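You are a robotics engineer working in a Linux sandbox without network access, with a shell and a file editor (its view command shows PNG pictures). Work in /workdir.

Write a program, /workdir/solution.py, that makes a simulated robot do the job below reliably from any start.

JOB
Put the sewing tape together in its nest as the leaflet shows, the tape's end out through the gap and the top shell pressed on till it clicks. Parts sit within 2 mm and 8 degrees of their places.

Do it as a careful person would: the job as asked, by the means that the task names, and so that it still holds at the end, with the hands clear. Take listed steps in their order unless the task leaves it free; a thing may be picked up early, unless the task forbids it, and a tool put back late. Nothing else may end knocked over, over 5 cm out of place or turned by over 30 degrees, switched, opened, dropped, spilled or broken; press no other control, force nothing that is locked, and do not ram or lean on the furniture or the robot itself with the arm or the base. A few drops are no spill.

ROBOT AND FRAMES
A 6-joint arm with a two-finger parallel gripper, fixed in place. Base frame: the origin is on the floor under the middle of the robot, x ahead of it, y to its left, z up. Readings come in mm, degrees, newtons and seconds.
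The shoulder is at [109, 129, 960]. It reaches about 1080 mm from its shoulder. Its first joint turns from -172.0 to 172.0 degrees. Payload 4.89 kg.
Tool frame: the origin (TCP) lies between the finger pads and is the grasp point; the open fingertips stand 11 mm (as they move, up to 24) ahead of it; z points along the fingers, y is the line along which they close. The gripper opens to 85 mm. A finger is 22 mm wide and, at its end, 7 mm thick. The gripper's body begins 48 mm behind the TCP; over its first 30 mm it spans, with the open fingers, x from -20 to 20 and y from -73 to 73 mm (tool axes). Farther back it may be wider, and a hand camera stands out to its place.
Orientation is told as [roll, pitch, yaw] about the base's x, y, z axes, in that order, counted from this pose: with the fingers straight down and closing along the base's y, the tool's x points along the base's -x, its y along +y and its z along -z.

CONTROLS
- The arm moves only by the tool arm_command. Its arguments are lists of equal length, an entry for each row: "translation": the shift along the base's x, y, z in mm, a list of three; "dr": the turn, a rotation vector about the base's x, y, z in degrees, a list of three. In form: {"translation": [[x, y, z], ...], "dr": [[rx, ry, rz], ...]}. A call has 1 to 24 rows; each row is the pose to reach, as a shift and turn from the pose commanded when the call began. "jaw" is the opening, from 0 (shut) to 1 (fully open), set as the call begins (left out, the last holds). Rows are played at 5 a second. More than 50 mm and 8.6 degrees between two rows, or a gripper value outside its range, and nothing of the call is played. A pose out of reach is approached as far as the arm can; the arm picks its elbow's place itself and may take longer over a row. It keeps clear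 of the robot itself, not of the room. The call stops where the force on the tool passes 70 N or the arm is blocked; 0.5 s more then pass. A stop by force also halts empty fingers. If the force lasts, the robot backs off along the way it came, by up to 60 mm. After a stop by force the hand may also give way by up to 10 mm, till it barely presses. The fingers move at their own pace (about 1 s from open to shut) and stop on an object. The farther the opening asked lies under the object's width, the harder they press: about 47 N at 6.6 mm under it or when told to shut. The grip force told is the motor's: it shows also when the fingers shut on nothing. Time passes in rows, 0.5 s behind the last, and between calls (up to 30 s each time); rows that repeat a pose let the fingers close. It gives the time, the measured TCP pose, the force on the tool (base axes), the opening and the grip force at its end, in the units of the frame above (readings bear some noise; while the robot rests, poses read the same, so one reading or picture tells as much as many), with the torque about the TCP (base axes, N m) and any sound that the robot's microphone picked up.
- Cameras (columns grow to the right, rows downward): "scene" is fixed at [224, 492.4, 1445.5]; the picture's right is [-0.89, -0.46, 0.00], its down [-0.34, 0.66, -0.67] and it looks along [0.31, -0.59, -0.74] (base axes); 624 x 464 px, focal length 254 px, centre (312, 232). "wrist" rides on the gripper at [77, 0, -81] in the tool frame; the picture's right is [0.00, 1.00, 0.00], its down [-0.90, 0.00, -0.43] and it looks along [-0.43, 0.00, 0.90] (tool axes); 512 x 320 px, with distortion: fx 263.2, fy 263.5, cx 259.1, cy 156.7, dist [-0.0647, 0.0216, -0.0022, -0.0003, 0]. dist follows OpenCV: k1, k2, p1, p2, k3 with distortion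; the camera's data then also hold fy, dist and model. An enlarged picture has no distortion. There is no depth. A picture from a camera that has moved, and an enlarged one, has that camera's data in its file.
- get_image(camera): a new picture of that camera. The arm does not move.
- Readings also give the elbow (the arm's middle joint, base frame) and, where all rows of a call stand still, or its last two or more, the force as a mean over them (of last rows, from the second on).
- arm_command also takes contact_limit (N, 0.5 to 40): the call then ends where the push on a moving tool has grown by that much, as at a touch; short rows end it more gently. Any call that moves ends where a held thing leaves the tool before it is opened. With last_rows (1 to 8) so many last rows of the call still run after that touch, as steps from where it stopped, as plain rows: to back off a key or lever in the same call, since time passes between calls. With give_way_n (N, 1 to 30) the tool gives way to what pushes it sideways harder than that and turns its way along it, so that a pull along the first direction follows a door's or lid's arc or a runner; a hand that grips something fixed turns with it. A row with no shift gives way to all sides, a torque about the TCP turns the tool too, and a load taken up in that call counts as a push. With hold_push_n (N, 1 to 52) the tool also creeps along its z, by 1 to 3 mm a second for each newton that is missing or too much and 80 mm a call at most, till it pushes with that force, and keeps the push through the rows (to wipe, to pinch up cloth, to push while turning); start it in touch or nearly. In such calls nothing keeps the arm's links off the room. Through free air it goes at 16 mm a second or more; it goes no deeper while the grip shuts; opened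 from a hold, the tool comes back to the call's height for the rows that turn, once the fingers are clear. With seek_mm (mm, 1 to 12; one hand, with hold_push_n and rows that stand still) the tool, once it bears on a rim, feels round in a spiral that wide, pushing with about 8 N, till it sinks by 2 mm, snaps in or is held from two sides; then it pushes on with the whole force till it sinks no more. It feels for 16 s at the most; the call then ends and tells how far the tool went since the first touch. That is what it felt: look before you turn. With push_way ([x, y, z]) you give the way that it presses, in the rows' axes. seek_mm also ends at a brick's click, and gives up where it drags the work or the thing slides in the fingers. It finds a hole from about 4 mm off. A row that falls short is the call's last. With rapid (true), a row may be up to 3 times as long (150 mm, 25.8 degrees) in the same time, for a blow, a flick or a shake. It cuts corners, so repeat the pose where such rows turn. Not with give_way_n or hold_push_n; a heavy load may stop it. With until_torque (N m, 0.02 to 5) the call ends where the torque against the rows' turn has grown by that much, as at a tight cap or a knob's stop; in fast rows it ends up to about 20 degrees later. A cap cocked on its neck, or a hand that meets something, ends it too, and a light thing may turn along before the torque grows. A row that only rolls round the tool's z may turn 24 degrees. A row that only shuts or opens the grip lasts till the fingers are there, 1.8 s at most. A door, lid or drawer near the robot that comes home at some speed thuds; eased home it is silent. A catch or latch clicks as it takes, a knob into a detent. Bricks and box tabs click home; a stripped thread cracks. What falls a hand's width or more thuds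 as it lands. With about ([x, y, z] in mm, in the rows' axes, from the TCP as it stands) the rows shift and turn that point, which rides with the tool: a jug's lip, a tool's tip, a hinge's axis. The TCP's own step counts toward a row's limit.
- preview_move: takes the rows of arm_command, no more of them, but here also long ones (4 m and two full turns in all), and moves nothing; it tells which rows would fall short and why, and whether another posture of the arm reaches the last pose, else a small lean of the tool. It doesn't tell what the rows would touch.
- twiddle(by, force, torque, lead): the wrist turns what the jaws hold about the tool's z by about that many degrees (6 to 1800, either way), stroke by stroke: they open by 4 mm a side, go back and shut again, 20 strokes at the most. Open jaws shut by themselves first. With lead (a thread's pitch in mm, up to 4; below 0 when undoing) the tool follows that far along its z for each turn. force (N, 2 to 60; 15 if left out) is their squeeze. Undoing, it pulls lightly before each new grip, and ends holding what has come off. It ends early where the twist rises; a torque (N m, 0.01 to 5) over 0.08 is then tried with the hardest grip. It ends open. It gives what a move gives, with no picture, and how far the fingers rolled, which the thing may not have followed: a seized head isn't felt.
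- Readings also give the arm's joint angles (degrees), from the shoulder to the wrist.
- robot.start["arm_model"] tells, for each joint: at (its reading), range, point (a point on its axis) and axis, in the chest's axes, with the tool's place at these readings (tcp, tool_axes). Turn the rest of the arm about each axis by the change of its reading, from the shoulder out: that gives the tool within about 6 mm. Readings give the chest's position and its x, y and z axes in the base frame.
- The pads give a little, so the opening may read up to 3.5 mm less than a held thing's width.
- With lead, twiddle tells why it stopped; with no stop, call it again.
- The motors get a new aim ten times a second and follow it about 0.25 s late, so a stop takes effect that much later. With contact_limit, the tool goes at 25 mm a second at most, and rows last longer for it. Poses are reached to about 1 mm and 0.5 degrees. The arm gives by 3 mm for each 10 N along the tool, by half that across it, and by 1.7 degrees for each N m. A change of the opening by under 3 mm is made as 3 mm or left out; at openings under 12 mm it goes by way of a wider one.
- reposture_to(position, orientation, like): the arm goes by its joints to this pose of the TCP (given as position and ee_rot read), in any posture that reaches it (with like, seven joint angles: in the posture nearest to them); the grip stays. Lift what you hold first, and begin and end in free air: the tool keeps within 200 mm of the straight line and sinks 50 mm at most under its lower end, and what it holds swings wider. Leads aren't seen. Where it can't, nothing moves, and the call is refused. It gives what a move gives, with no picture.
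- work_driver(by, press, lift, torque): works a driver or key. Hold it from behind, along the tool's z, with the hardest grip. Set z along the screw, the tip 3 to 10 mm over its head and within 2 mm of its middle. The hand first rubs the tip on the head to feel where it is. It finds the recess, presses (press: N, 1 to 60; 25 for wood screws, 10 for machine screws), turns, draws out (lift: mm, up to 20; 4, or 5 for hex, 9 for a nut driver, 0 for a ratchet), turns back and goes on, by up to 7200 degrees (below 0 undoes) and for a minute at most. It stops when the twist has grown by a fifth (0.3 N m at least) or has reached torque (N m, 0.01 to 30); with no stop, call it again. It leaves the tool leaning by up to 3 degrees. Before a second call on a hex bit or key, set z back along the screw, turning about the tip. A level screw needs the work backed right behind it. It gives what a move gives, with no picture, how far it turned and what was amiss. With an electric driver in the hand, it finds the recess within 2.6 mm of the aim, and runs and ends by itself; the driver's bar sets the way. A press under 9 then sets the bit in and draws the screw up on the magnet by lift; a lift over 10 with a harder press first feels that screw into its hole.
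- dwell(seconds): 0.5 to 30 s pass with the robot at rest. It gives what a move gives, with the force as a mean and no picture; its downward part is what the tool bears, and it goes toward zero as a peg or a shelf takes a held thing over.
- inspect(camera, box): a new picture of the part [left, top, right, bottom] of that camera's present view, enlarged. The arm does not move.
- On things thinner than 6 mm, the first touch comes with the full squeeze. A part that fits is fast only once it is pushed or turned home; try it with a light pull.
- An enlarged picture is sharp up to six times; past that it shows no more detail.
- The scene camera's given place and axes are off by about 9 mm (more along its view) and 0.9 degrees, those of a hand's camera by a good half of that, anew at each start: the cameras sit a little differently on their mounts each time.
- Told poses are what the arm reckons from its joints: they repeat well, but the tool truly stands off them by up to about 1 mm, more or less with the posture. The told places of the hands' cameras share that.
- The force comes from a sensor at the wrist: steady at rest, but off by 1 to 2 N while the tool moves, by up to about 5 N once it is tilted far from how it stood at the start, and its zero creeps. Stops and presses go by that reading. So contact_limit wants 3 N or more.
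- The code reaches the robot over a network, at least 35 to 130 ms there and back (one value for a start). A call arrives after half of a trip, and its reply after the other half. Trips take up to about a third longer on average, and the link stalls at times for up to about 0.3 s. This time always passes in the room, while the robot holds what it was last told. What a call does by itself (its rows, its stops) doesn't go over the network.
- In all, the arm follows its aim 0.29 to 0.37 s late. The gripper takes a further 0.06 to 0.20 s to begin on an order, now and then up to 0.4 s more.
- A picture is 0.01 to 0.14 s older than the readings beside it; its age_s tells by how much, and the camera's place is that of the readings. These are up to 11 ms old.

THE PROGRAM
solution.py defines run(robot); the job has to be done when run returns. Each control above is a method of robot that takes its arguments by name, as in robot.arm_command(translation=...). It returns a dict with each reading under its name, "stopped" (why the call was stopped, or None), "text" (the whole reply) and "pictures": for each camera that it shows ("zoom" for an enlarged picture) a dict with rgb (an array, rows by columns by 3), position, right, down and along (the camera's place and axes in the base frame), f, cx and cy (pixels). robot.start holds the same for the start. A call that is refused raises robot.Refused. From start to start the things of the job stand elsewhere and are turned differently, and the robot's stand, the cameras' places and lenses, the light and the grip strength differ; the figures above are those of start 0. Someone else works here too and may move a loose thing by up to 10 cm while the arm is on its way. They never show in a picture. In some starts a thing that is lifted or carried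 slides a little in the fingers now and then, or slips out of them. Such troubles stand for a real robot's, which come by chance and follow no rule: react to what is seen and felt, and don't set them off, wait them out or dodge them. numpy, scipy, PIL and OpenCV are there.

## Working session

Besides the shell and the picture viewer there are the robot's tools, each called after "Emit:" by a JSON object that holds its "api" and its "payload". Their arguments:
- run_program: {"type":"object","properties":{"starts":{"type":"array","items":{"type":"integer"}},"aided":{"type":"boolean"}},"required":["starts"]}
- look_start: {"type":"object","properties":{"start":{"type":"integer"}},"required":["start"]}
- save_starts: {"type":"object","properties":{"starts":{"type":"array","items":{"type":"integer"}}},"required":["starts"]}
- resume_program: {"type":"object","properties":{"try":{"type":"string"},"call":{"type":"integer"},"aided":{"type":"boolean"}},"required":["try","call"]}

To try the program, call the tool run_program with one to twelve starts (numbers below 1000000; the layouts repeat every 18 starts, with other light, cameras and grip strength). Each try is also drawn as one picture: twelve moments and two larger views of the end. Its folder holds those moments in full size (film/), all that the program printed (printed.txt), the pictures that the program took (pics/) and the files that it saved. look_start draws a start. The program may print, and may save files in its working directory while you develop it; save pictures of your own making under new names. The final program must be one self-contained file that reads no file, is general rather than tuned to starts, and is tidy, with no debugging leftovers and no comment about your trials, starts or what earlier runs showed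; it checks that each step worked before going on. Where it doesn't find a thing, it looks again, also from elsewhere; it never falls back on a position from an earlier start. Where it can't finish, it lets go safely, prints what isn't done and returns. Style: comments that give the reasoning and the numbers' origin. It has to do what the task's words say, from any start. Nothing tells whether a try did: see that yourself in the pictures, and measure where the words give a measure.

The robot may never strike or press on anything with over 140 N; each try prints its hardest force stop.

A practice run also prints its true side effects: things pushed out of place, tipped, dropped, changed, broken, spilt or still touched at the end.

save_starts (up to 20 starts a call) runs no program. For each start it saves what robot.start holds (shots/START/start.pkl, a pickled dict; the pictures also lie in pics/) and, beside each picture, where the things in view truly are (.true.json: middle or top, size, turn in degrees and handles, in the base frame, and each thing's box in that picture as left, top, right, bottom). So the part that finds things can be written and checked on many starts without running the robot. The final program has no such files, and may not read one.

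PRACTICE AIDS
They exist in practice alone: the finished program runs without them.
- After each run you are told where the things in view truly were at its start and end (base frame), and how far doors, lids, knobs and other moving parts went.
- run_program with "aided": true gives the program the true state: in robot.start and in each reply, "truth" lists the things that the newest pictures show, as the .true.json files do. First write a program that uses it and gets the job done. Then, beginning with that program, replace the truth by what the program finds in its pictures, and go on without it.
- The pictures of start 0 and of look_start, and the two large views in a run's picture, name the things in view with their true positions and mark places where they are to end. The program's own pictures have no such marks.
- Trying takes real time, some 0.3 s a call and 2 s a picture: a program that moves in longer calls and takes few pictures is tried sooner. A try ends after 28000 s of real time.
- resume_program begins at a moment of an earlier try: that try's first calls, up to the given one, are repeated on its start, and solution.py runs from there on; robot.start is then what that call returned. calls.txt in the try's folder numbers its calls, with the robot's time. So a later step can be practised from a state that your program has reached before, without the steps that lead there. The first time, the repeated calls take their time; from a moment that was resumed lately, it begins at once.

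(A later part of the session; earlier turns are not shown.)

```bash
cd /workdir && cat src/j_*.py src/k_*.py src/l_*.py
```

```text
# ---------------------------------------------------------------- fitting the parts

# Where else to try a part that does not go in: the parts' play and chamfers take up
# about 0.6 mm, so these tries cover errors of up to 2 mm.
RETRIES = np.vstack([np.zeros(3), 0.9 * direction(np.arange(0, 360, 60)),
                     1.6 * direction(np.arange(30, 360, 60))])


class Fitter(Handler):
    """Puts parts into the nest and checks them there."""

    def seats(self, part):
        """The poses that are right for a part in the nest."""
        seat = shifted(self.bench.nest, UP * part.seat)
        return [seat] if part.keyed else all_round(seat)

    def see_hold(self):
        """Measure how the part lies in the hand. A part that has slid is not trusted:
        one view cannot tell how much of that was downward."""
        part, arm = self.held, self.arm
        view = self.eye.in_hand(part.middle(arm.tool @ self.hold), part.span)
        frame, axes = arm.tool @ self.hold, spin(heading(arm.tool[:3, 0]))[:3, :3]
        # The spring's coils also fit one coil further on, so the expected place is favoured.
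        (near, near_score), (far, far_score) = (
            search([view], part.outline, turns_of(part.outline, frame),
                   np.arange(-reach, reach + 0.1, 0.25)[:, None] * axes[:, 0], 0.3) for reach in (0.75, 7))
        seen, share = fit([view], part.outline, far if far_score > 1.25 * near_score else near,
                          (2, 0.3, 0.2, 0.3, 0.5, 0), axes)
        if share > FAINT:
            self.hold = inverse(arm.tool) @ seen
        # Only the wide parts show in one view that they have tilted.
        tilted, better = fit([view], part.outline, seen, (2, 0.5, 2, 3, 3, 0), axes)
        if (share > FAINT and apart(seen, frame) > 1.6
                or part.wide and better > max(share + 0.1, FAINT) and slant(tilted) > 3.2):
            raise Trouble(f'the {part.name} has slid in the fingers')

    def see_stack(self):
        """Check that the last part is still in place, and tell how far the axis of the nest
        or the lower shell is from its told place, as seen from where the tool is."""
        bench = self.bench
        view = self.eye.in_hand(bench.nest[:3, 3], 80)
        view.hide(transform(self.arm.tool @ self.hold, self.held.surface() * 1.05))
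        outline = LOWER.outline if bench.seated else NEST_OUTLINE
        frame, _ = search([view], outline, [bench.nest], level_shifts(3, 0.5), 0.5)
        frame, share = fit([view], outline, frame, (1, 1, 0.05, 0.02, 0.02, 0))
        shift = (frame[:3, 3] - bench.nest[:3, 3]) * (1, 1, 0)
        if not bench.seated:
            return shift * (share > FAINT)
        last = bench.seated[-1]
        place = shifted(self.seats(last)[0], shift)
        if last is not SPRING:      # it hardly shows on the white hub; the button's height checks it
            place, _ = search([view], last.outline, [place], level_shifts(1.2, 0.3), 0.3)
            share = min(share, fit([view], last.outline, place, (1, 1, 0.2, 1, 1, 0))[1])
        if share < FAINT:
            raise Trouble(f'the {bench.seated.pop().name} does not show in its place any more')
        return shift

    def sink(self, height):
        """Lower the tool to this height; tells whether the part went in that far. After
        a first touch, a firmer push lets a chamfer draw it to the middle."""
        for limit in (TOUCH, 8):
            self.lower(self.arm.tool[2, 3] - height + 1, limit)
            if self.arm.tool[2, 3] < height + 1.2:
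                return True
        return False

    def insert(self, part):
        """Bring the held part beside the nest, measure both, lower it in and let go."""
        arm, bench = self.arm, self.bench
        landing = self.landing(part, self.hold, self.seats(part), bench.surface())
        if landing is None:
            raise Trouble(f'the {part.name} cannot be fitted as it is held')
        planned = landing[1] @ inverse(self.hold)
        # This much over the stack, it also passes if it has slid down a little.
        entry = bench.stack_top() + 7 - landing[1][2, 3]
        self.travel(beside(planned, entry + 1))
        self.see_hold()
        tool = shifted(planned, (landing[1] - planned @ self.hold)[:3, 3] + self.see_stack())
        self.check(arm.move(shifted(tool, UP * entry), 12.0))
        for offset in RETRIES:
            if offset.any():
                self.check(arm.shift(UP * 2.5))
                self.check(arm.move(shifted(tool, offset + UP * (arm.aim[2, 3] - tool[2, 3]))))
            if self.sink(tool[2, 3]):
                return self.let_go()
        raise Trouble(f'the {part.name} does not go in')

    def looks_seated(self, part):
        """Whether the part was seen on the nest's axis and turned the right way, with a margin
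        to the job's 8 degrees. A part that is down in its seat has only 1 mm of play, so
        its height, which is felt next, settles the job's 2 mm."""
        frame, nest = self.bench.places[part], self.bench.nest
        turn = turn_between(nest, frame) * part.keyed
        return apart(frame, nest) < 2.4 and slant(frame) < UPRIGHT and abs(turn) < 6

    def feel_seated(self, part):
        """Tamp a part with the fingertips; returns how much higher than its seat it stands."""
        seat, (gap, height) = self.seats(part)[0], part.probe
        yaws = yaw_and_lean(self.arm.tool)[0] + np.array([0, -30, 30, -60, 60, -120, 120])
        tools = [tool_pose(yaw, 0, seat[:3, 3] + UP * 60) for yaw in yaws]
        tool = next(filter(reachable, tools), tools[0])
        doubt = max(self.bench.stack_top() - seat[2, 3], 6) + 2
        return self.feel_height(tool, gap, seat[2, 3] + height, doubt) - seat[2, 3] - height

    def turn_spool(self, frame):
        """Turn the seated spool from this pose to the right one. The fingers take it on
        both sides of the tape, above the lower shell's lip."""
        arm = self.arm
        grasp = tool_pose(0, 0, UP * (SPOOL.tips[-1] + fingertip(SPOOL.width)))
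        tools = [frame @ spin(angle) @ grasp for angle in (0, 180, 30, 210, -30, 150)]
        arm.grip(SPOOL.width + SLACK)
        self.travel(shifted(next(filter(approachable, tools), tools[0]), UP * 24))
        self.lower(24, step=1.5)
        arm.grip(SPOOL.width - SQUEEZE)
        arm.move(turned_about(arm.aim, frame[:3, 3], UP * turn_between(frame, self.bench.nest)))
        arm.grip(SPOOL.width + SLACK)
        self.retreat(UP * 24)

    def centre_tape(self):
        """See to it that the tape's end is in the middle of the gap. Of the job's 8 degrees,
        at least 2 are left for the top shell to drag it by."""
        seat = self.seats(SPOOL)[0]
        for limit, distance in ((3, 150), (3, 150), (4, 190), (5, 130), (6, 170)):
            frame = key_angle(self.look(seat[:3, 3], SPOOL.span, distance), SPOOL, seat)
            if frame is None:
                continue
            if abs(turn_between(seat, frame)) < limit:
                return
            self.turn_spool(frame)
        raise Trouble('the tape\'s end is not seen in the gap')

    def press(self):
        """Press the top shell on with both fingertips, on either side of the button. The
        arm gives, so each step of 2 mm adds about 5 N. Tells whether it clicked."""
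        arm = self.arm
        start, unloaded = arm.aim, arm.force[2]
        clicked = False
        for _ in range(16):
            stopped = arm.nudge(-2 * UP)
            clicked = 'snap' in arm.heard or 'click' in arm.heard
            # Push fits take up to 45 N, and the arm stops by itself at 70.
            if stopped or clicked or arm.force[2] - unloaded > 54:
                break
        self.retreat(UP * (start[2, 3] + 8 - arm.aim[2, 3]))
        return clicked


# ---------------------------------------------------------------- a button that sticks in the top shell

WEDGED_HEIGHT = 11.5    # of such a button's foot; about level with the nest's plate
FREE = TOP.radius + BUTTON.radius
# The plate's edges behind which a gap in the nest leaves room for the button: direction and distance.
OPEN_EDGES = {0: PLATE_SIZE[0] / 2, 90: PLATE_SIZE[1] / 2, -90: PLATE_SIZE[1] / 2}


class Loosener(Fitter):
    """The button may be found jammed in the top shell's rim, its flange through the wall.
    The shell is then backed against the nest's plate and the button worked out onto it."""

    def see_wedge(self):
        """Find the top shell; tells whether the button sticks in it, and notes where."""
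        bench = self.bench
        self.find(TOP)
        level = pose(np.r_[bench.places[TOP][:2, 3], bench.height + WEDGED_HEIGHT])
        view = self.eye.zoom(level[:3, 3], 2 * (FREE + 12))
        shifts = level_shifts(FREE + 3, 0.8)
        # The shell's white print must not pass for the cap, so places that are mostly red are left out.
        redness = sample(view.channel('red', 2 * view.scale(level[:3, 3])),
                         view.project(BUTTON.middle(level) + shifts))
        shifts = shifts[(np.hypot(*shifts.T[:2]) < FREE + 3) & ~(redness > 0.15)]
        frame, score = search([view], BUTTON_CAP, [level], shifts, 0.8)
        frame, share = fit([view], BUTTON_CAP, frame, (1, 1, 0.3, 3, 3, 0))
        if score < FAINT or share < TRACE:
            return False
        bench.places[BUTTON] = pose(frame[:3, 3])
        return apart(frame, level) < FREE - 0.3

    def is_backed(self, shell, out):
        """Whether one of the plate's open edges stands square before the shell in the direction out."""
        nest = self.bench.nest
        ahead = transform(inverse(nest), shell[:3, 3] + direction(out) * (TOP.radius + 9))
        askew = np.abs(wrap(out + 180 - heading(nest[:3, 0]) - np.array(list(OPEN_EDGES)))).min()
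        return askew < 25 and (np.abs(ahead[:2]) < PLATE_SIZE / 2).all()

    def back_shell(self, out):
        """Stand the shell at the plate's freest edge, with the button toward the plate."""
        bench = self.bench
        first = self.find(TOP)
        others = np.vstack([bench.leaflet, bench.wood]
                           + [bench.points(part) for part in bench.loose() if part not in (TOP, BUTTON)])
        turn, options = wrap(heading(bench.places[TOP][:3, 0]) - out), []
        for angle, half in OPEN_EDGES.items():
            edge = bench.nest @ spin(angle + 180) @ pose((-half, 0, -PLATE_HEIGHT))
            middle_and_rim = transform(edge, [(-28, 0, 0), (-4, 0, 0)])
            room = min(np.hypot(*(others - point).T[:2]).min() for point in middle_and_rim)
            if abs(posture(edge @ FINGERS_DOWN)[1]) < 135:
                options.append((-min(room, 55), angle, edge @ pose((-TOP.radius - 1, 0, 0)) @ spin(turn)))
        goal = min(options)[2]
        self.pick(TOP, first, [goal])
        del bench.places[BUTTON]
        self.put_down([goal])

    def push_button(self, shell, out, radius):
        """Push a deeply set button outward with the fingertips' edge. Their other edge
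        holds the shell down, or it would tip over the plate's edge."""
        arm, way = self.arm, direction(out)
        arm.grip(0)
        start = shell[:3, 3] + way * (radius - BUTTON.width / 2 - PAD - 1.5)
        start[2] = self.bench.height + TOP.height + fingertip(0) + 12
        self.travel(tool_pose(out, -4, start))
        unloaded = arm.force
        self.lower(16)

        def push(force):
            for _ in range(30):
                felt = arm.force - unloaded
                missing = force + felt @ way
                if abs(missing) < 2.5 or (arm.tool[:3, 3] - start) @ way > FREE - radius:
                    return
                excess = felt[2] - 5 - 0.35 * abs(felt @ way)
                self.check(arm.nudge(way * np.clip(missing / 4, -3, 2) + UP * give(excess)))

        try:
            # The force stays under the arm's own stop; small twists make the button creep.
            push(59)
            for twist in (6, -12, 6):
                push(54)
                self.check(arm.move(arm.aim @ spin(twist), 1.0))
            push(59)
            push(5)
        finally:
            self.retreat(UP * 25 - way * 2)

    def rock_button(self, button, out):
        """Grip the cap and pull. A button that comes away is put aside; one that holds
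        is rocked and twisted, so that the shell's weight works it out."""
        arm, way, tip = self.arm, direction(out), fingertip(BUTTON.width)
        arm.grip(BUTTON.width + 8)
        grasp = tool_pose(out, 0, np.r_[button[:2, 3], self.bench.height + TOP.height + 0.3 + tip])
        self.travel(shifted(grasp, UP * 12))
        self.lower(12)
        arm.grip(0)
        if arm.gap > BUTTON.width - 3:
            hold = inverse(arm.tool) @ pose(np.r_[arm.tool[:2, 3], button[2, 3]])
            if not arm.feel(way * 12, 4):
                self.held, self.hold = BUTTON, hold
                del self.bench.places[BUTTON]
                return self.set_aside()
            rock, zero = 12 * direction(out - 90), np.zeros(3)
            for turn, shift in ((rock, 2 * way + UP), (20 * UP, zero), (-40 * UP, zero), (20 * UP, zero),
                                (-rock, -2 * way - UP)):
                goal = turned_about(arm.aim, transform(arm.aim, UP * (tip - 1)), turn)
                if arm.play(path(arm.aim, shifted(goal, shift), 2.0, 2.0)):
                    break
        arm.grip(BUTTON.width + 8)
        self.retreat(UP * 15)

    def loosen(self):
        """One round of work on a button that was just seen wedged."""
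        shell, button = self.bench.places[TOP], self.bench.places[BUTTON]
        out, radius = heading(button[:3, 3] - shell[:3, 3]), apart(shell, button)
        if not self.is_backed(shell, out):
            self.back_shell(out)
        elif radius < TOP.radius - 0.5:
            self.push_button(shell, out, radius)
        else:
            self.rock_button(button, out)


# ---------------------------------------------------------------- the job

NEST_ROOM = 42.0    # the tape's end and the fingers reach this far from the nest's axis
SNAP = 1.0          # the top shell sinks by this much as it clicks


class Job(Loosener):
    """Works through the leaflet's steps."""

    def __init__(self, robot):
        super().__init__(robot)
        self.rounds = 0         # spent on the part whose turn it is
        self.clicked = False

    def persist(self, step, tries, what):
        """Repeat a step till it tells that it is done. Each try begins with an empty
        hand and a new look, whatever went wrong in the last."""
        for _ in range(tries):
            try:
                if self.held:
                    self.set_aside()
                if step():
                    return
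            except Trouble as trouble:
                print(f'{trouble}; trying again')
        raise GiveUp(f'{what} did not work')

    def take_stock(self, parts):
        """Find parts, so that the hand can keep clear of them. One that is missing
        now is looked for again when its turn comes."""
        for part in parts:
            try:
                self.find(part)
            except GiveUp as reason:
                print(reason)

    def free_button(self):
        """Work on the wedged button; tells whether it is seen to lie free."""
        if self.see_wedge():
            self.loosen()
            return False
        self.find(BUTTON)
        return True

    def advance(self):
        """Take the next part a step further; tells whether the tape is finished."""
        bench = self.bench
        part = STEPS[len(bench.seated)]
        self.rounds += 1
        # A part takes two rounds. When it takes twice as many, another may have got in its way.
        if self.rounds % 4 == 0:
            self.take_stock([other for other in bench.loose() if other is not part])
        for other in bench.loose():
            if other is not part and bench.gap(other, bench.nest) < NEST_ROOM:
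                self.move_aside(other)
        first = self.find(part)
        if not self.looks_seated(part):
            if slant(bench.places[part]) > UPRIGHT or self.plan_grasp(part, self.seats(part)) is None:
                self.move_aside(part)
                return False
            if part is TOP and bench.gap(TOP, bench.nest) > NEST_ROOM:
                self.centre_tape()
            self.pick(part, first, self.seats(part))
            self.insert(part)
            # The next round looks at the part in its seat. The spring hardly shows there.
            if part is not SPRING:
                return False
        proud = self.feel_seated(part)
        if not -0.9 - SNAP * (part is TOP) < proud < 0.9:
            print(f'the {part.name} stands {proud:.1f} mm off its seat; fitting it anew')
            self.move_aside(part)
            if proud < 0:       # something is missing under it
                del bench.seated[-1:]
        elif part is not TOP or self.close():
            bench.places[part] = levelled(bench.places[part])
            bench.places[part][2, 3] = self.seats(part)[0][2, 3]
            bench.seated.append(part)
            self.rounds = 0
        return len(bench.seated) == len(STEPS)

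    def close(self):
        """Press the top shell on; tells whether it is then seen and felt to be home."""
        self.clicked = self.press() or self.clicked
        self.find(TOP)
        return self.looks_seated(TOP) and self.feel_seated(TOP) < (0.0 if self.clicked else -0.6 * SNAP)

    def assemble(self):
        self.explore()
        wedged = self.see_wedge()
        self.take_stock([part for part in STEPS if part not in self.bench.places])
        if wedged:
            self.persist(self.free_button, 24, 'freeing the button from the top shell')
        self.persist(self.advance, 80, 'fitting the parts')

    def withdraw(self):
        """Put down what is held, on a free spot or else right here, and lift the hand clear."""
        def put_down_here():
            self.lower(self.lowest(self.arm.tool) - self.bench.height + 3, step=2.0)
            self.let_go(SLACK)

        for put_down in (self.set_aside, put_down_here):
            try:
                if self.held:
                    put_down()
            except (Trouble, GiveUp, self.arm.robot.Refused) as reason:
                print(reason)
        clear = shifted(self.arm.aim, UP * max(0.0, self.bench.height + 160 - self.lowest(self.arm.aim)))
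        if self.arm.move(clear):    # it may stop once, as the last touch of the fingers goes
            self.arm.move(clear)


def run(robot):
    job = Job(robot)
    try:
        job.assemble()
        print('The sewing tape is put together and its top shell is pressed home.')
    except (GiveUp, Trouble, robot.Refused) as reason:
        left = ', '.join(part.name for part in STEPS if part not in job.bench.seated)
        print(f'Stopped: {reason}. Not fitted: {left}.')
    job.withdraw()
```

```bash
cd /workdir && cat src/d_*.py; cat dev/hook.py dev/main.py dev/t_drop.py dev/rejoin.py; cat /tmp/w/t102.py /tmp/w/sub.py; cat dev/sum.py
```

```text
# ---------------------------------------------------------------- pictures

def smooth(image, sigma):
    return cv2.GaussianBlur(image, (0, 0), max(sigma, 0.3))


def sample(image, pixels):
    """The picture's values at an array of pixels; outside it they are NaN."""
    rows = pixels.reshape(len(pixels), -1, 2).astype(np.float32)
    values = cv2.remap(image, rows, None, cv2.INTER_LINEAR, borderValue=(np.nan,) * 3)
    return values.reshape(pixels.shape[:-1] + image.shape[2:])


def channel(rgb, colour):
    """One channel of a picture in which things of that colour are high. Ratios
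    are used, so neither exposure nor shadows matter much."""
    red, green, blue = np.moveaxis(rgb + 12, -1, 0)
    if colour == 'red':
        return 3 * (red - (green + blue) / 2) / (red + green + blue)
    if colour == 'green':
        return 4 * (green - (red + blue) / 2) / (red + green + blue)
    return -np.log(red) if colour == 'dark' else np.log(red + green)


def linear_channel(rgb, colour):
    """The same in linear light, where the lens's blur does not shift an edge."""
    red, green, blue = np.moveaxis(smooth((rgb / 255) ** 2.2, 0.9), -1, 0)
    return {'red': red - (green + blue) / 2, 'green': green - (red + blue) / 2,
            'dark': -red}.get(colour, red + green)


def camera_frame(picture):
    frame = pose(picture['position'])
    u, _, v = np.linalg.svd(np.array([picture[k] for k in ('right', 'down', 'along')], float).T)
    frame[:3, :3] = u @ v
    return frame


class View:
    """An enlarged picture of the hand camera. error is the camera's true pose in
    its told frame. The mask is NaN where something stands in front."""

    def __init__(self, picture, error):
        self.rgb = picture['rgb'].astype(np.float32)
        self.focal = picture['f']
        self.centre = np.array([picture['cx'], picture['cy']]) - 0.5
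        self.told = camera_frame(picture)
        self.camera = self.told @ error
        self.mask = np.zeros(self.rgb.shape[:2], np.float32)

    def copy(self):
        other = copy.copy(self)
        other.mask = self.mask.copy()
        return other

    def project(self, points, camera=None):
        lens = np.array([[self.focal, 0, self.centre[0]], [0, self.focal, self.centre[1]], [0, 0, 1]])
        matrix = lens @ inverse(self.camera if camera is None else camera)[:3]
        flat = np.asarray(points, float).reshape(1, -1, 3)
        pixels = cv2.perspectiveTransform(flat, matrix) if flat.size else np.zeros(0)
        return pixels.reshape(np.shape(points)[:-1] + (2,))

    def scale(self, point):
        """Pixels per mm at a point."""
        return self.focal / ((point - self.camera[:3, 3]) @ self.camera[:3, 2])

    def sight(self, point):
        """The direction in which the camera sees a point."""
        ray = point - self.camera[:3, 3]
        return ray / np.linalg.norm(ray)

    def hide(self, points):
        """Leave out what lies behind the convex hull of these points."""
        ahead = points[transform(inverse(self.camera), points)[:, 2] > 20]
        if len(ahead):
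            cv2.fillConvexPoly(self.mask, cv2.convexHull(self.project(ahead).astype(np.int32)), np.nan)

    def channel(self, colour, blur=0.9):
        return channel(smooth(self.rgb, max(blur, 0.9)), colour) + self.mask

    def shows(self, points):
        return ~np.isnan(sample(self.mask, self.project(points)))

    def colours(self, points):
        return sample(self.rgb + self.mask[..., None], self.project(points))


# ---------------------------------------------------------------- outline fitting

def visible_edge(view, outline, frame):
    """The outline's points that form the edge in this view (in the thing's
    frame), and the edge's normals in the picture."""
    sight = view.sight(frame[:3, 3]) @ frame[:3, :3]
    grazed = (np.abs(outline.normals @ sight) < 0.044) & (abs(sight[2]) < 0.5)
    shown = np.choose(outline.sides, [True, sight[2] < 0, sight[2] > 0, grazed])
    candidates, out = outline.points[shown], outline.normals[shown]
    pixels, foot = view.project(transform(frame, candidates)), candidates[:, 0]
    tangents = np.where(outline.sides[shown, None] == BESIDE, UP, np.cross(UP, out))
    along = view.project(transform(frame, foot + 0.1 * tangents)) - pixels[:, 0]
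    outward = view.project(transform(frame, foot + 0.1 * out)) - pixels[:, 0]
    normals = along[:, ::-1] * (1, -1)
    normals *= np.sign((normals * outward).sum(1))[:, None]
    normals /= np.linalg.norm(normals, axis=1)[:, None] + 1e-12
    return candidates[np.arange(len(foot)), (pixels * normals[:, None]).sum(2).argmax(1)], normals


def contrast(image, colour, pixels, across):
    """How strongly an edge shows at these pixels. Bare wire shows as a bright
    ridge, and white things can be shaded darker than the ground."""
    inner, outer = sample(image, pixels - across), sample(image, pixels + across)
    if colour == 'wire':
        return np.maximum(sample(image, pixels) - np.maximum(inner, outer), 0)
    return np.maximum(inner - outer, 0.6 * (outer - inner)) if colour == 'white' else inner - outer


def scorer(view, outline, point, blur):
    """A function that tells how well, from 0 to 1, an outline near a point fits the
    picture at each of many shifts of a pose. blur (mm) matches the shifts' spacing."""
    scale = view.scale(point)
    image = view.channel(outline.colour, 0.4 * blur * scale)

    def scores(frame, shifts):
        points, normals = visible_edge(view, outline, frame)
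        pixels = view.project(transform(frame, points) + shifts[:, None]).astype(np.float32)
        across = (normals * max(blur * scale, 1.5)).astype(np.float32)
        steps = contrast(image, outline.colour, pixels, across)
        seen = np.maximum(np.isfinite(steps).sum(1), 0.6 * len(points))
        return np.tanh(np.nan_to_num(steps) / 0.2).sum(1) / seen
    return scores


def search(views, outline, frames, shifts, blur):
    """The best of several poses at the best of many shifts, and its score."""
    scorers = [scorer(view, outline, frames[0][:3, 3], blur) for view in views]
    table = np.array([np.mean([scores(frame, shifts) for scores in scorers], 0) for frame in frames])
    row, column = np.unravel_index(table.argmax(), table.shape)
    return shifted(frames[row], shifts[column]), float(table.max())


def find_edges(view, outline, frame, reach):
    """Look across the outline, up to reach mm each way, for the sharpest edge.
    Returns the outline's points, the edge's pixels and normals, and how many
    points were in sight."""
    points, normals = visible_edge(view, outline, frame)
    pixels, scale = view.project(transform(frame, points)), view.scale(frame[:3, 3])
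    wire = outline.colour == 'wire'
    # The spring's coils lie under a millimetre apart in a picture.
    width = max((min(reach, 0.35) if wire else reach) * scale, 2.0)
    offsets = np.arange(-width, width + 0.01, 0.25)
    lines = pixels[:, None] + offsets[:, None] * normals[:, None]
    across = normals[:, None] * (0.4 * scale if wire else 1.0)
    strength = steps = contrast(view.channel(outline.colour), outline.colour, lines, across)
    if reach < 1 and not wire:
        steps = contrast(linear_channel(view.rgb, outline.colour), outline.colour, lines, across)
    seen = np.isfinite(strength).all(1)
    best = np.nan_to_num(steps).argmax(1)
    good = seen & (best > 0) & (best < len(offsets) - 1) & (strength[np.arange(len(best)), best] > 0.025)
    return points[good], (pixels + offsets[best, None] * normals)[good], normals[good], seen.sum()


def misfit(view, edges, frame, camera=None):
    """How far (mm) the found edges lie outside the outline at this pose."""
    points, pixels, normals, _ = edges
    offsets = pixels - view.project(transform(frame, points), camera)
    return (offsets * normals).sum(1) / view.scale(frame[:3, 3])


def fit(views, outline, frame, leeway, axes=np.eye(3)):
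    """Refine a pose so that the outline lies on the edges of all views.

    leeway tells how far (mm, degrees) the pose may plausibly move along and
    about the axes. Blur makes things look a little fatter or thinner, so an even
    margin is fitted too. Returns the pose and the share of the outline that
    matches in the worst view."""
    leeway = np.r_[leeway, 0.08]

    def moved(x):
        change = x * leeway
        return shifted(turned_about(frame, frame[:3, 3], axes @ change[3:6]), axes @ change[:3])

    def errors(x):
        return [misfit(view, e, moved(x)) - x[6] * leeway[6] for view, e in zip(views, edges)]

    def cost(x):
        scaled = np.concatenate(errors(x)) / 0.1
        return np.r_[np.sign(scaled) * np.sqrt(np.log1p(scaled ** 2)), 1.5 * x]

    x = np.zeros(7)
    for reach in (1.2, 0.7, 0.45):
        edges = [find_edges(view, outline, moved(x), reach) for view in views]
        x = least_squares(cost, x, method='lm').x
    # A quarter of the spring's wire is always behind other coils or lost in glare.
    near, most = (0.13, 0.75) if outline.colour == 'wire' else (0.22, 1.0)
    shares = [np.sum(np.abs(error) < near) / max(e[3], 24) for error, e in zip(errors(x), edges)]
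    return moved(x), float(min(min(shares) / most, 1.0))


# ---------------------------------------------------------------- recognising a part

# Matches of an outline: bare ground gives under 0.2, a part in plain view over 0.7,
# and one that is half hidden, deep in shadow or in another attitude about 0.5.
TRACE, FAINT, FAIR, SURE = 0.28, 0.38, 0.55, 0.68
match_of = itemgetter(1)    # of a recognised pose


def match_in(view, outline, frame):
    """How much of an outline shows in one view. Views from different places disagree
    by the arm's own error, so the pose may give a little."""
    return fit([view], outline, frame, (1, 1, 1, 1, 1, 0))[1]


def turns_of(outline, frame):
    """The turns about its axis to try for a thing: only the spring's coils need several."""
    return [frame @ spin(angle) for angle in (range(0, 360, 60) if outline.colour == 'wire' else (0,))]


def attitudes(part, slants, point):
    """Poses of a part at these slants, in all directions, resting on a point."""
    frames = []
    for angle in slants:
        for yaw in range(0, 360, 15 if angle % 180 else 360):
            frame = spin(yaw) @ pitch(angle)
            foot = np.r_[part.middle(frame)[:2], transform(frame, part.surface())[:, 2].min()]
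            frames.append(shifted(frame, point - foot))
    return frames


def recognise(views, outline, frames, reach, rises, leeway, depth=8.0):
    """Search round the poses, by reach mm sideways and within depth of several rises along
    the line of sight, then fit with this leeway in degrees. Returns the pose and the match
    from 0 to 1: the share of the outline that is there, less if its edges are faint."""
    step = float(np.clip(np.abs(outline.points[..., :2]).max() / 14, 0.35, 1.5))
    ray = views[0].sight(frames[0][:3, 3])
    ray = ray / ray[2]
    shifts = np.vstack([level_shifts(reach, step) + ray * rise for rise in rises])
    frame, _ = search(views[:1], outline.thinned(3), frames, shifts, step)
    doubt = step
    if outline.colour == 'wire' and slant(frame) > 45:
        # Coils seen edgeways fit only at the exact heading, and hardly tell where they end.
        frames = [turned_about(each, frame[:3, 3], UP * yaw)
                  for each in turns_of(outline, frame) for yaw in range(-12, 13, 3)]
        frame, doubt = search(views[:1], outline, frames, level_shifts(3.5, 0.25), 0.3)[0], 8 * step
    rises = np.arange(-depth, depth + 0.1, 0.8)
    shifts = np.vstack([level_shifts(doubt, step / 2) + ray * rise for rise in rises])
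    frame, _ = search(views, outline, turns_of(outline, frame), shifts, max(step / 2, 0.35))
    frame, share = fit(views, outline, frame, (2, 2, depth / 2, *leeway))
    if len(views) > 1:
        share = min(match_in(view, outline, frame) for view in views)
    _, score = search(views, outline, [frame], np.zeros((1, 3)), 0.35)
    return frame, share * min(score / 0.25, 1.0)


def key_angle(view, part, frame):
    """The turn of a keyed part about its axis, from the mark that it carries: the
    lower shell's eyelet, the spool's yellow tape, the top shell's white print.
    Returns the turned pose, or None if the mark does not show."""
    radii, height, half_width, offset = {LOWER: ((28.5, 34), 5.8, 7, 180),
                                         SPOOL: ((24, 30), 9.3, 2, 0),
                                         TOP: ((12.5, 23), 15.8, 44, 180)}[part]
    angles = np.arange(0, 360, 0.5)
    points = transform(frame, direction(angles)[:, None] * np.arange(*radii, 0.25)[:, None] + UP * height)
    red, green, blue = np.moveaxis(view.rgb + 12, -1, 0)
    if part is LOWER:
        image = view.channel('red') > 0.3
    elif part is SPOOL:
        image = np.minimum(red, green) > 1.25 * blue
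    else:
        # Bright strokes, under 2.5 mm wide, on a red ground.
        wider = np.ones((int(2.5 * view.scale(frame[:3, 3])) | 1,) * 2)
        image = ((cv2.morphologyEx(smooth(np.log(green), 0.7), cv2.MORPH_TOPHAT, wider) > 0.3)
                 & (cv2.morphologyEx(channel(view.rgb, 'red'), cv2.MORPH_CLOSE, wider) > 0.2))
    marks = np.nan_to_num(sample(image + view.mask, view.project(points))).mean(1)
    offsets = wrap(angles[None] - angles[:, None])
    middle = ((np.abs(offsets) <= half_width) @ marks).argmax()
    inside = np.abs(offsets[middle]) <= half_width + 5
    total = np.cumsum(marks[inside][np.argsort(offsets[middle][inside])])
    if total[-1] < 0.25 * half_width:
        return None
    # Midway between the mark's two ends, so that uneven letters do not matter.
    ends = np.interp(np.array([0.04, 0.96]) * total[-1], total, np.sort(offsets[middle][inside]))
    return frame @ spin(angles[middle] + ends.mean() + 0.25 + offset)


def coil_end(views, frame):
    """The drum's pose, turned over if need be. Its outline is the same both ways up, but
    only its top shows the coil, at least 1.8 times as bright as the rim."""
    def facing(view):
        return -view.sight(frame[:3, 3]) @ frame[:3, 2]

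    view = max(views, key=lambda each: abs(facing(each)))
    rays, face = direction(np.arange(0, 360, 10.0))[:, None], UP * DRUM.height * (facing(view) > 0)
    coil, edge = (sample(view.channel('bright'), view.project(transform(frame, rays * radii[:, None] + face)))
                  for radii in (np.arange(5.2, 7.8, 0.1), np.arange(8.7, 9.3, 0.1)))
    shows = np.mean(coil.max(1) - edge.min(1) > np.log(1.35)) > 0.4
    return frame if shows == (facing(view) > 0) else frame @ pose(UP * DRUM.height) @ pitch(180)


# ======== development hook ========
import pickle, time, traceback
np.set_printoptions(precision=2, suppress=True, linewidth=200)
TN={'lower shell':'lower tape shell','spring drum':'spring drum','spool':'tape spool','brake ring':'brake ring','button spring':'button spring','rewind button':'rewind button','top shell':'top tape shell'}
SPY=[None]
def log(*a): open('log.txt','a').write(' '.join(str(round(x,2) if isinstance(x,float) else x) for x in a)+'\n')
class Spy:
    def __init__(s,r):
        s.r=r; s.start=r.start; s.Refused=r.Refused; s.T={}; s.n=0; s.cnt=0; s.upd(r.start); SPY[0]=s
    def upd(s,o):
        for t in o.get('truth',[]): s.T[t['name']]=t
    def __getattr__(s,k):
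        f=getattr(s.r,k)
        def g(**kw):
            o=f(**kw); s.upd(o); s.n+=1
            if 'position' in o and k!='dwell' and k!='inspect':
                extra={a:(round(b,3) if isinstance(b,float) else b) for a,b in kw.items() if a not in('translation','dr')}
                log(f"      {s.n} t={o['time']} rows={len(kw.get('dr',[]))} {extra or ''} -> {o['position']} {o['ee_rot']} F={o['ft_force']} gap={o['finger_gap']} g={o['finger_force']} {(o['stopped'] or '')[:50]} {o.get('heard','')}")
            return o
        return g
def vdict(view):
    d=dict(view.__dict__); d['rgb']=d['rgb'].astype('u1'); d['mask']=d['mask'].astype('f2'); return d
def fs(F): return '%s yaw %.1f slant %.1f'%(F[:3,3],heading(F[:3,0]),slant(F))
def note(tag,views,part,frame,share):
    s=SPY[0]; s.cnt+=1; t=s.T.get(TN.get(part.name)) if part else None
    log(f'[{s.n}] #{s.cnt} {tag} {part.name if part else ""}',fs(frame),'match %.2f'%share,('| true',t['centre'],t.get('foot_top_z'),t['yaw'],t['tilt']) if t else '')
    pickle.dump(dict(view=vdict(views[-1]),views=[vdict(v) for v in views[:-1]],tag=tag,part=part and part.name,frame=frame,share=share,truth=t),open(f'n{s.cnt:03d}.pkl','wb'))
def _byo(outline):
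    return next((p for p in STEPS if p.outline is outline),None)
_fit=fit
def fit(views,outline,frame,*a,**k):
    F,sh=_fit(views,outline,frame,*a,**k)
    import sys; who=sys._getframe(1).f_code.co_name
    if who=='match_in': who=sys._getframe(2).f_code.co_name.replace('<genexpr>','recognise')
    if who!='recognise': note(who,views,_byo(outline),F,sh)
    return F,sh
_rec=recognise
def recognise(views,outline,frames,*a,**k):
    F,sh=_rec(views,outline,frames,*a,**k); note('rec%d'%len(frames),views,_byo(outline),F,sh); return F,sh
def trace(cls,*names):
    for name in names:
        if not hasattr(cls,name): continue
        def mk(f,name):
            def g(self,*a,**k):
                log(f'[{SPY[0].n}] > {name}',*[x.name for x in a if isinstance(x,Part)])
                try: r=f(self,*a,**k)
                except Trouble as e: log(f'[{SPY[0].n}] ! {name}: {e}'); raise
                if isinstance(r,(float,bool)): log(f'[{SPY[0].n}] < {name}',r)
                return r
            return g
        setattr(cls,name,mk(getattr(cls,name),name))
def save_state(job):
    s=SPY[0]; b=dict(job.bench.__dict__); b['seated']=[p.name for p in b['seated']]; b['places']={p.name:f for p,f in b['places'].items()}
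    j={k:v for k,v in job.__dict__.items() if k not in('arm','eye','bench','held','overview')}
    pickle.dump(dict(bench=b,eye={k:v for k,v in job.eye.__dict__.items() if k not in('robot','arm')},job=j,held=job.held and job.held.name,aim=job.arm.aim,T=s.T,n=s.n,cnt=s.cnt),open(f'state_{s.n}.pkl','wb')); log('   state',s.n)
def load_state(robot,f,cls):
    import os
    d=pickle.load(open(f,'rb')); P={p.name:p for p in STEPS}; robot=Spy(robot)
    job=cls.__new__(cls); job.arm=Arm(robot); job.eye=Eye.__new__(Eye); job.eye.__dict__.update(d['eye'],robot=robot,arm=job.arm)
    job.bench=Bench(); job.bench.__dict__.update(d['bench']); job.bench.seated=[P[n] for n in d['bench']['seated']]; job.bench.places={P[n]:f for n,f in d['bench']['places'].items()}
    job.__dict__.update(d['job']); job.held=P.get(d['held']); job.arm.aim=d['aim']; robot.T=d['T']; robot.n=d['n']; robot.cnt=d['cnt']; job.overview=[]
    sv=os.path.dirname(f)+'/sv.pkl'
    if os.path.exists(sv):
        for x in pickle.load(open(sv,'rb'))['views']:
            v=View.__new__(View); v.__dict__.update(x); v.rgb=v.rgb.astype('f4'); v.mask=v.mask.astype('f4'); job.overview.append(v)
    return job
def save_survey(job): pickle.dump(dict(views=[vdict(v) for v in job.overview],T=SPY[0].T,nest=job.bench.nest,height=job.bench.height,wood=job.bench.wood,leaflet=job.bench.leaflet),open('sv.pkl','wb'))
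_run=run
trace(Job,'feel_height','calibrate','survey','find','pick','insert','sink','set_aside','put_down','move_aside','see_wedge','back_shell','push_button','rock_button','reach_down','feel_seated','press','close','see_hold','see_stack','confirm','roll_upright')
_adv=Job.advance
def advance(self):
    save_state(self); return _adv(self)
Job.advance=advance
_fb=Job.free_button
def free_button(self):
    save_state(self); return _fb(self)
Job.free_button=free_button
_ex=Job.explore
def explore(self):
    _ex(self); save_survey(self); save_state(self)
Job.explore=explore
_print=print
def print(*a): ('slipped out' in str(a[0]) or 'no longer' in str(a[0]) or _print(f'[{SPY[0].n}]',*a)); log(f'[{SPY[0].n}] PRINT',*a)
def run(robot):
    _run(Spy(robot))
    print('cpu %.0f'%time.process_time())


# ======== development: drop parts at random points of the carry ========
_rng=np.random.default_rng(); _dropped=set(); _travel=Job.travel
def travel(self,goal):
    import sys
    if self.held and sys._getframe(1).f_code.co_name=='insert' and self.held not in _dropped:
        _dropped.add(self.held)
        if _rng.random()<0.75:
            play=self.arm.play
            def cut(poses,**k):
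                self.arm.play=play
                n=int(len(poses)*_rng.random()**1.3)
                if n: play(poses[:n],**k)
                log(f'[{SPY[0].n}] DROP {self.held.name}',(self.arm.tool@self.hold)[:3,3])
                self.arm.grip(self.held.width+4)
            self.arm.play=cut
    return _travel(self,goal)
Job.travel=travel


# ======== development: rejoin an unlogged try ========
import json, glob, os
from PIL import Image
def _pic(run,n):
    d=json.load(open(f'/workdir/runs/{run}/pics/{n:03d}_zoom.json')); d['rgb']=np.array(Image.open(f'/workdir/runs/{run}/pics/{n:03d}_zoom.png').convert('RGB')); return d
def _target(v,z):
    c=np.array(v.mask.shape[::-1])/2; r=v.camera[:3,:3]@np.r_[(c-v.centre)/v.focal,1]; return v.camera[:3,3]+r*(z-v.camera[2,3])/r[2]
def rebuild(job,run,xy,nseated,places):
    nest=pose((*xy,742))@spin(-90); views=[];frames=[]
    for n in sorted(int(os.path.basename(f).split('_')[0]) for f in glob.glob(f'/workdir/runs/{run}/pics/*_zoom.png'))[:40]:
        v=View(_pic(run,n),np.eye(4))
        if v.camera[2,3]>742+300 and not views: job.overview.append(v)
        elif np.linalg.norm(_target(v,742)[:2]-xy)<15 and len(views)<4:
            f,m=_rec([v],NEST_OUTLINE,[nest],24,(-12,0,12),(1,1,5))
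            if m>0.55: views.append(v);frames.append(f)
    b=job.bench; b.nest,_=job.eye.calibrate(views,frames,742.0); b.height=730.0
    b.wood=find_wood(job.learn_leaflet(),b.height,b.nest)
    b.seated=list(STEPS[:nseated])
    for p in b.seated: b.places[p]=job.seats(p)[0]
    for p,xyz in places.items(): b.places[p]=pose(xyz)
def rejoin(robot,*a):
    robot=Spy(robot); pic=robot.get_image(camera='wrist'); robot.start=dict(robot.dwell(seconds=0.5),pictures=pic['pictures'])
    job=Job(robot); rebuild(job,*a); return job
def true(name): t=SPY[0].T.get(name); return t and (t['centre'],t.get('foot_top_z'),t['yaw'],t['tilt'])
def run(robot):
    if robot.start['position'][1] < 240: job=rejoin(robot,'062_start102',(810.5,170),5,{TOP:(716,76,730),BUTTON:(810,170,760)})
    else: job=rejoin(robot,'062_start96',(760,270),3,{RING:(941.8,319.4,730),TOP:(762,182,730),SPRING:(675,255,730),BUTTON:(869,171,730)})
    job.persist(job.advance,16,'x'); print('done'); job.withdraw()
def sub(p,old,new):
    s=open(p).read(); assert s.count(old)==1,(p,s.count(old),old); open(p,'w').write(s.replace(old,new))
#!/usr/bin/env python3
# compact summary of run logs
import sys,re,glob
for r in sys.argv[1:]:
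  for d in sorted(glob.glob(f'/workdir/runs/{r}*')):
    L=open(d+'/log.txt').read().split('\n'); out=[]; part=''; sinks=0
    for l in L:
        m=re.match(r'\[(\d+)\] (.*)',l)
        if not m: continue
        t=m.group(2)
        if t.startswith('> insert'): out.append(f'\n  {m.group(1)} {t[9:][-6:]}:'); sinks=0
        elif ' see_hold ' in t and t[0]=='#': out.append('hold'+re.search(r'match (\S+)',t).group(1))
        elif ' see_stack ' in t and t[0]=='#': out.append('st'+re.search(r'match (\S+)',t).group(1))
        elif ' confirm ' in t and t[0]=='#':
            c=re.search(r'match (\S+)',t).group(1)
            if out and out[-1].startswith('cf'): out[-1]='cf'+c
            else: out.append('cf'+c)
        elif t.startswith('< sink'): out.append('in' if 'True' in t else 'x')
        elif t.startswith('< feel_seated'): out.append('proud'+t.split()[-1])
        elif t.startswith('< reach_down'): out.append('dz'+t.split()[-1])
        elif t.startswith('< press'): out.append('click' if 'True' in t else 'NOCLICK')
        elif t.startswith('> survey'): out.append('SURVEY')
        elif re.match(r'> (set_aside|back_shell|push_button|rock_button)',t): out.append(f'<{m.group(1)} '+t[2:]+'>')
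        elif t.startswith('PRINT') and 'cpu' not in t: out.append(f'[{m.group(1)} {t[6:].replace("; trying again","")[:60]}]')
    print(d.split('/')[-1],' '.join(out))
```

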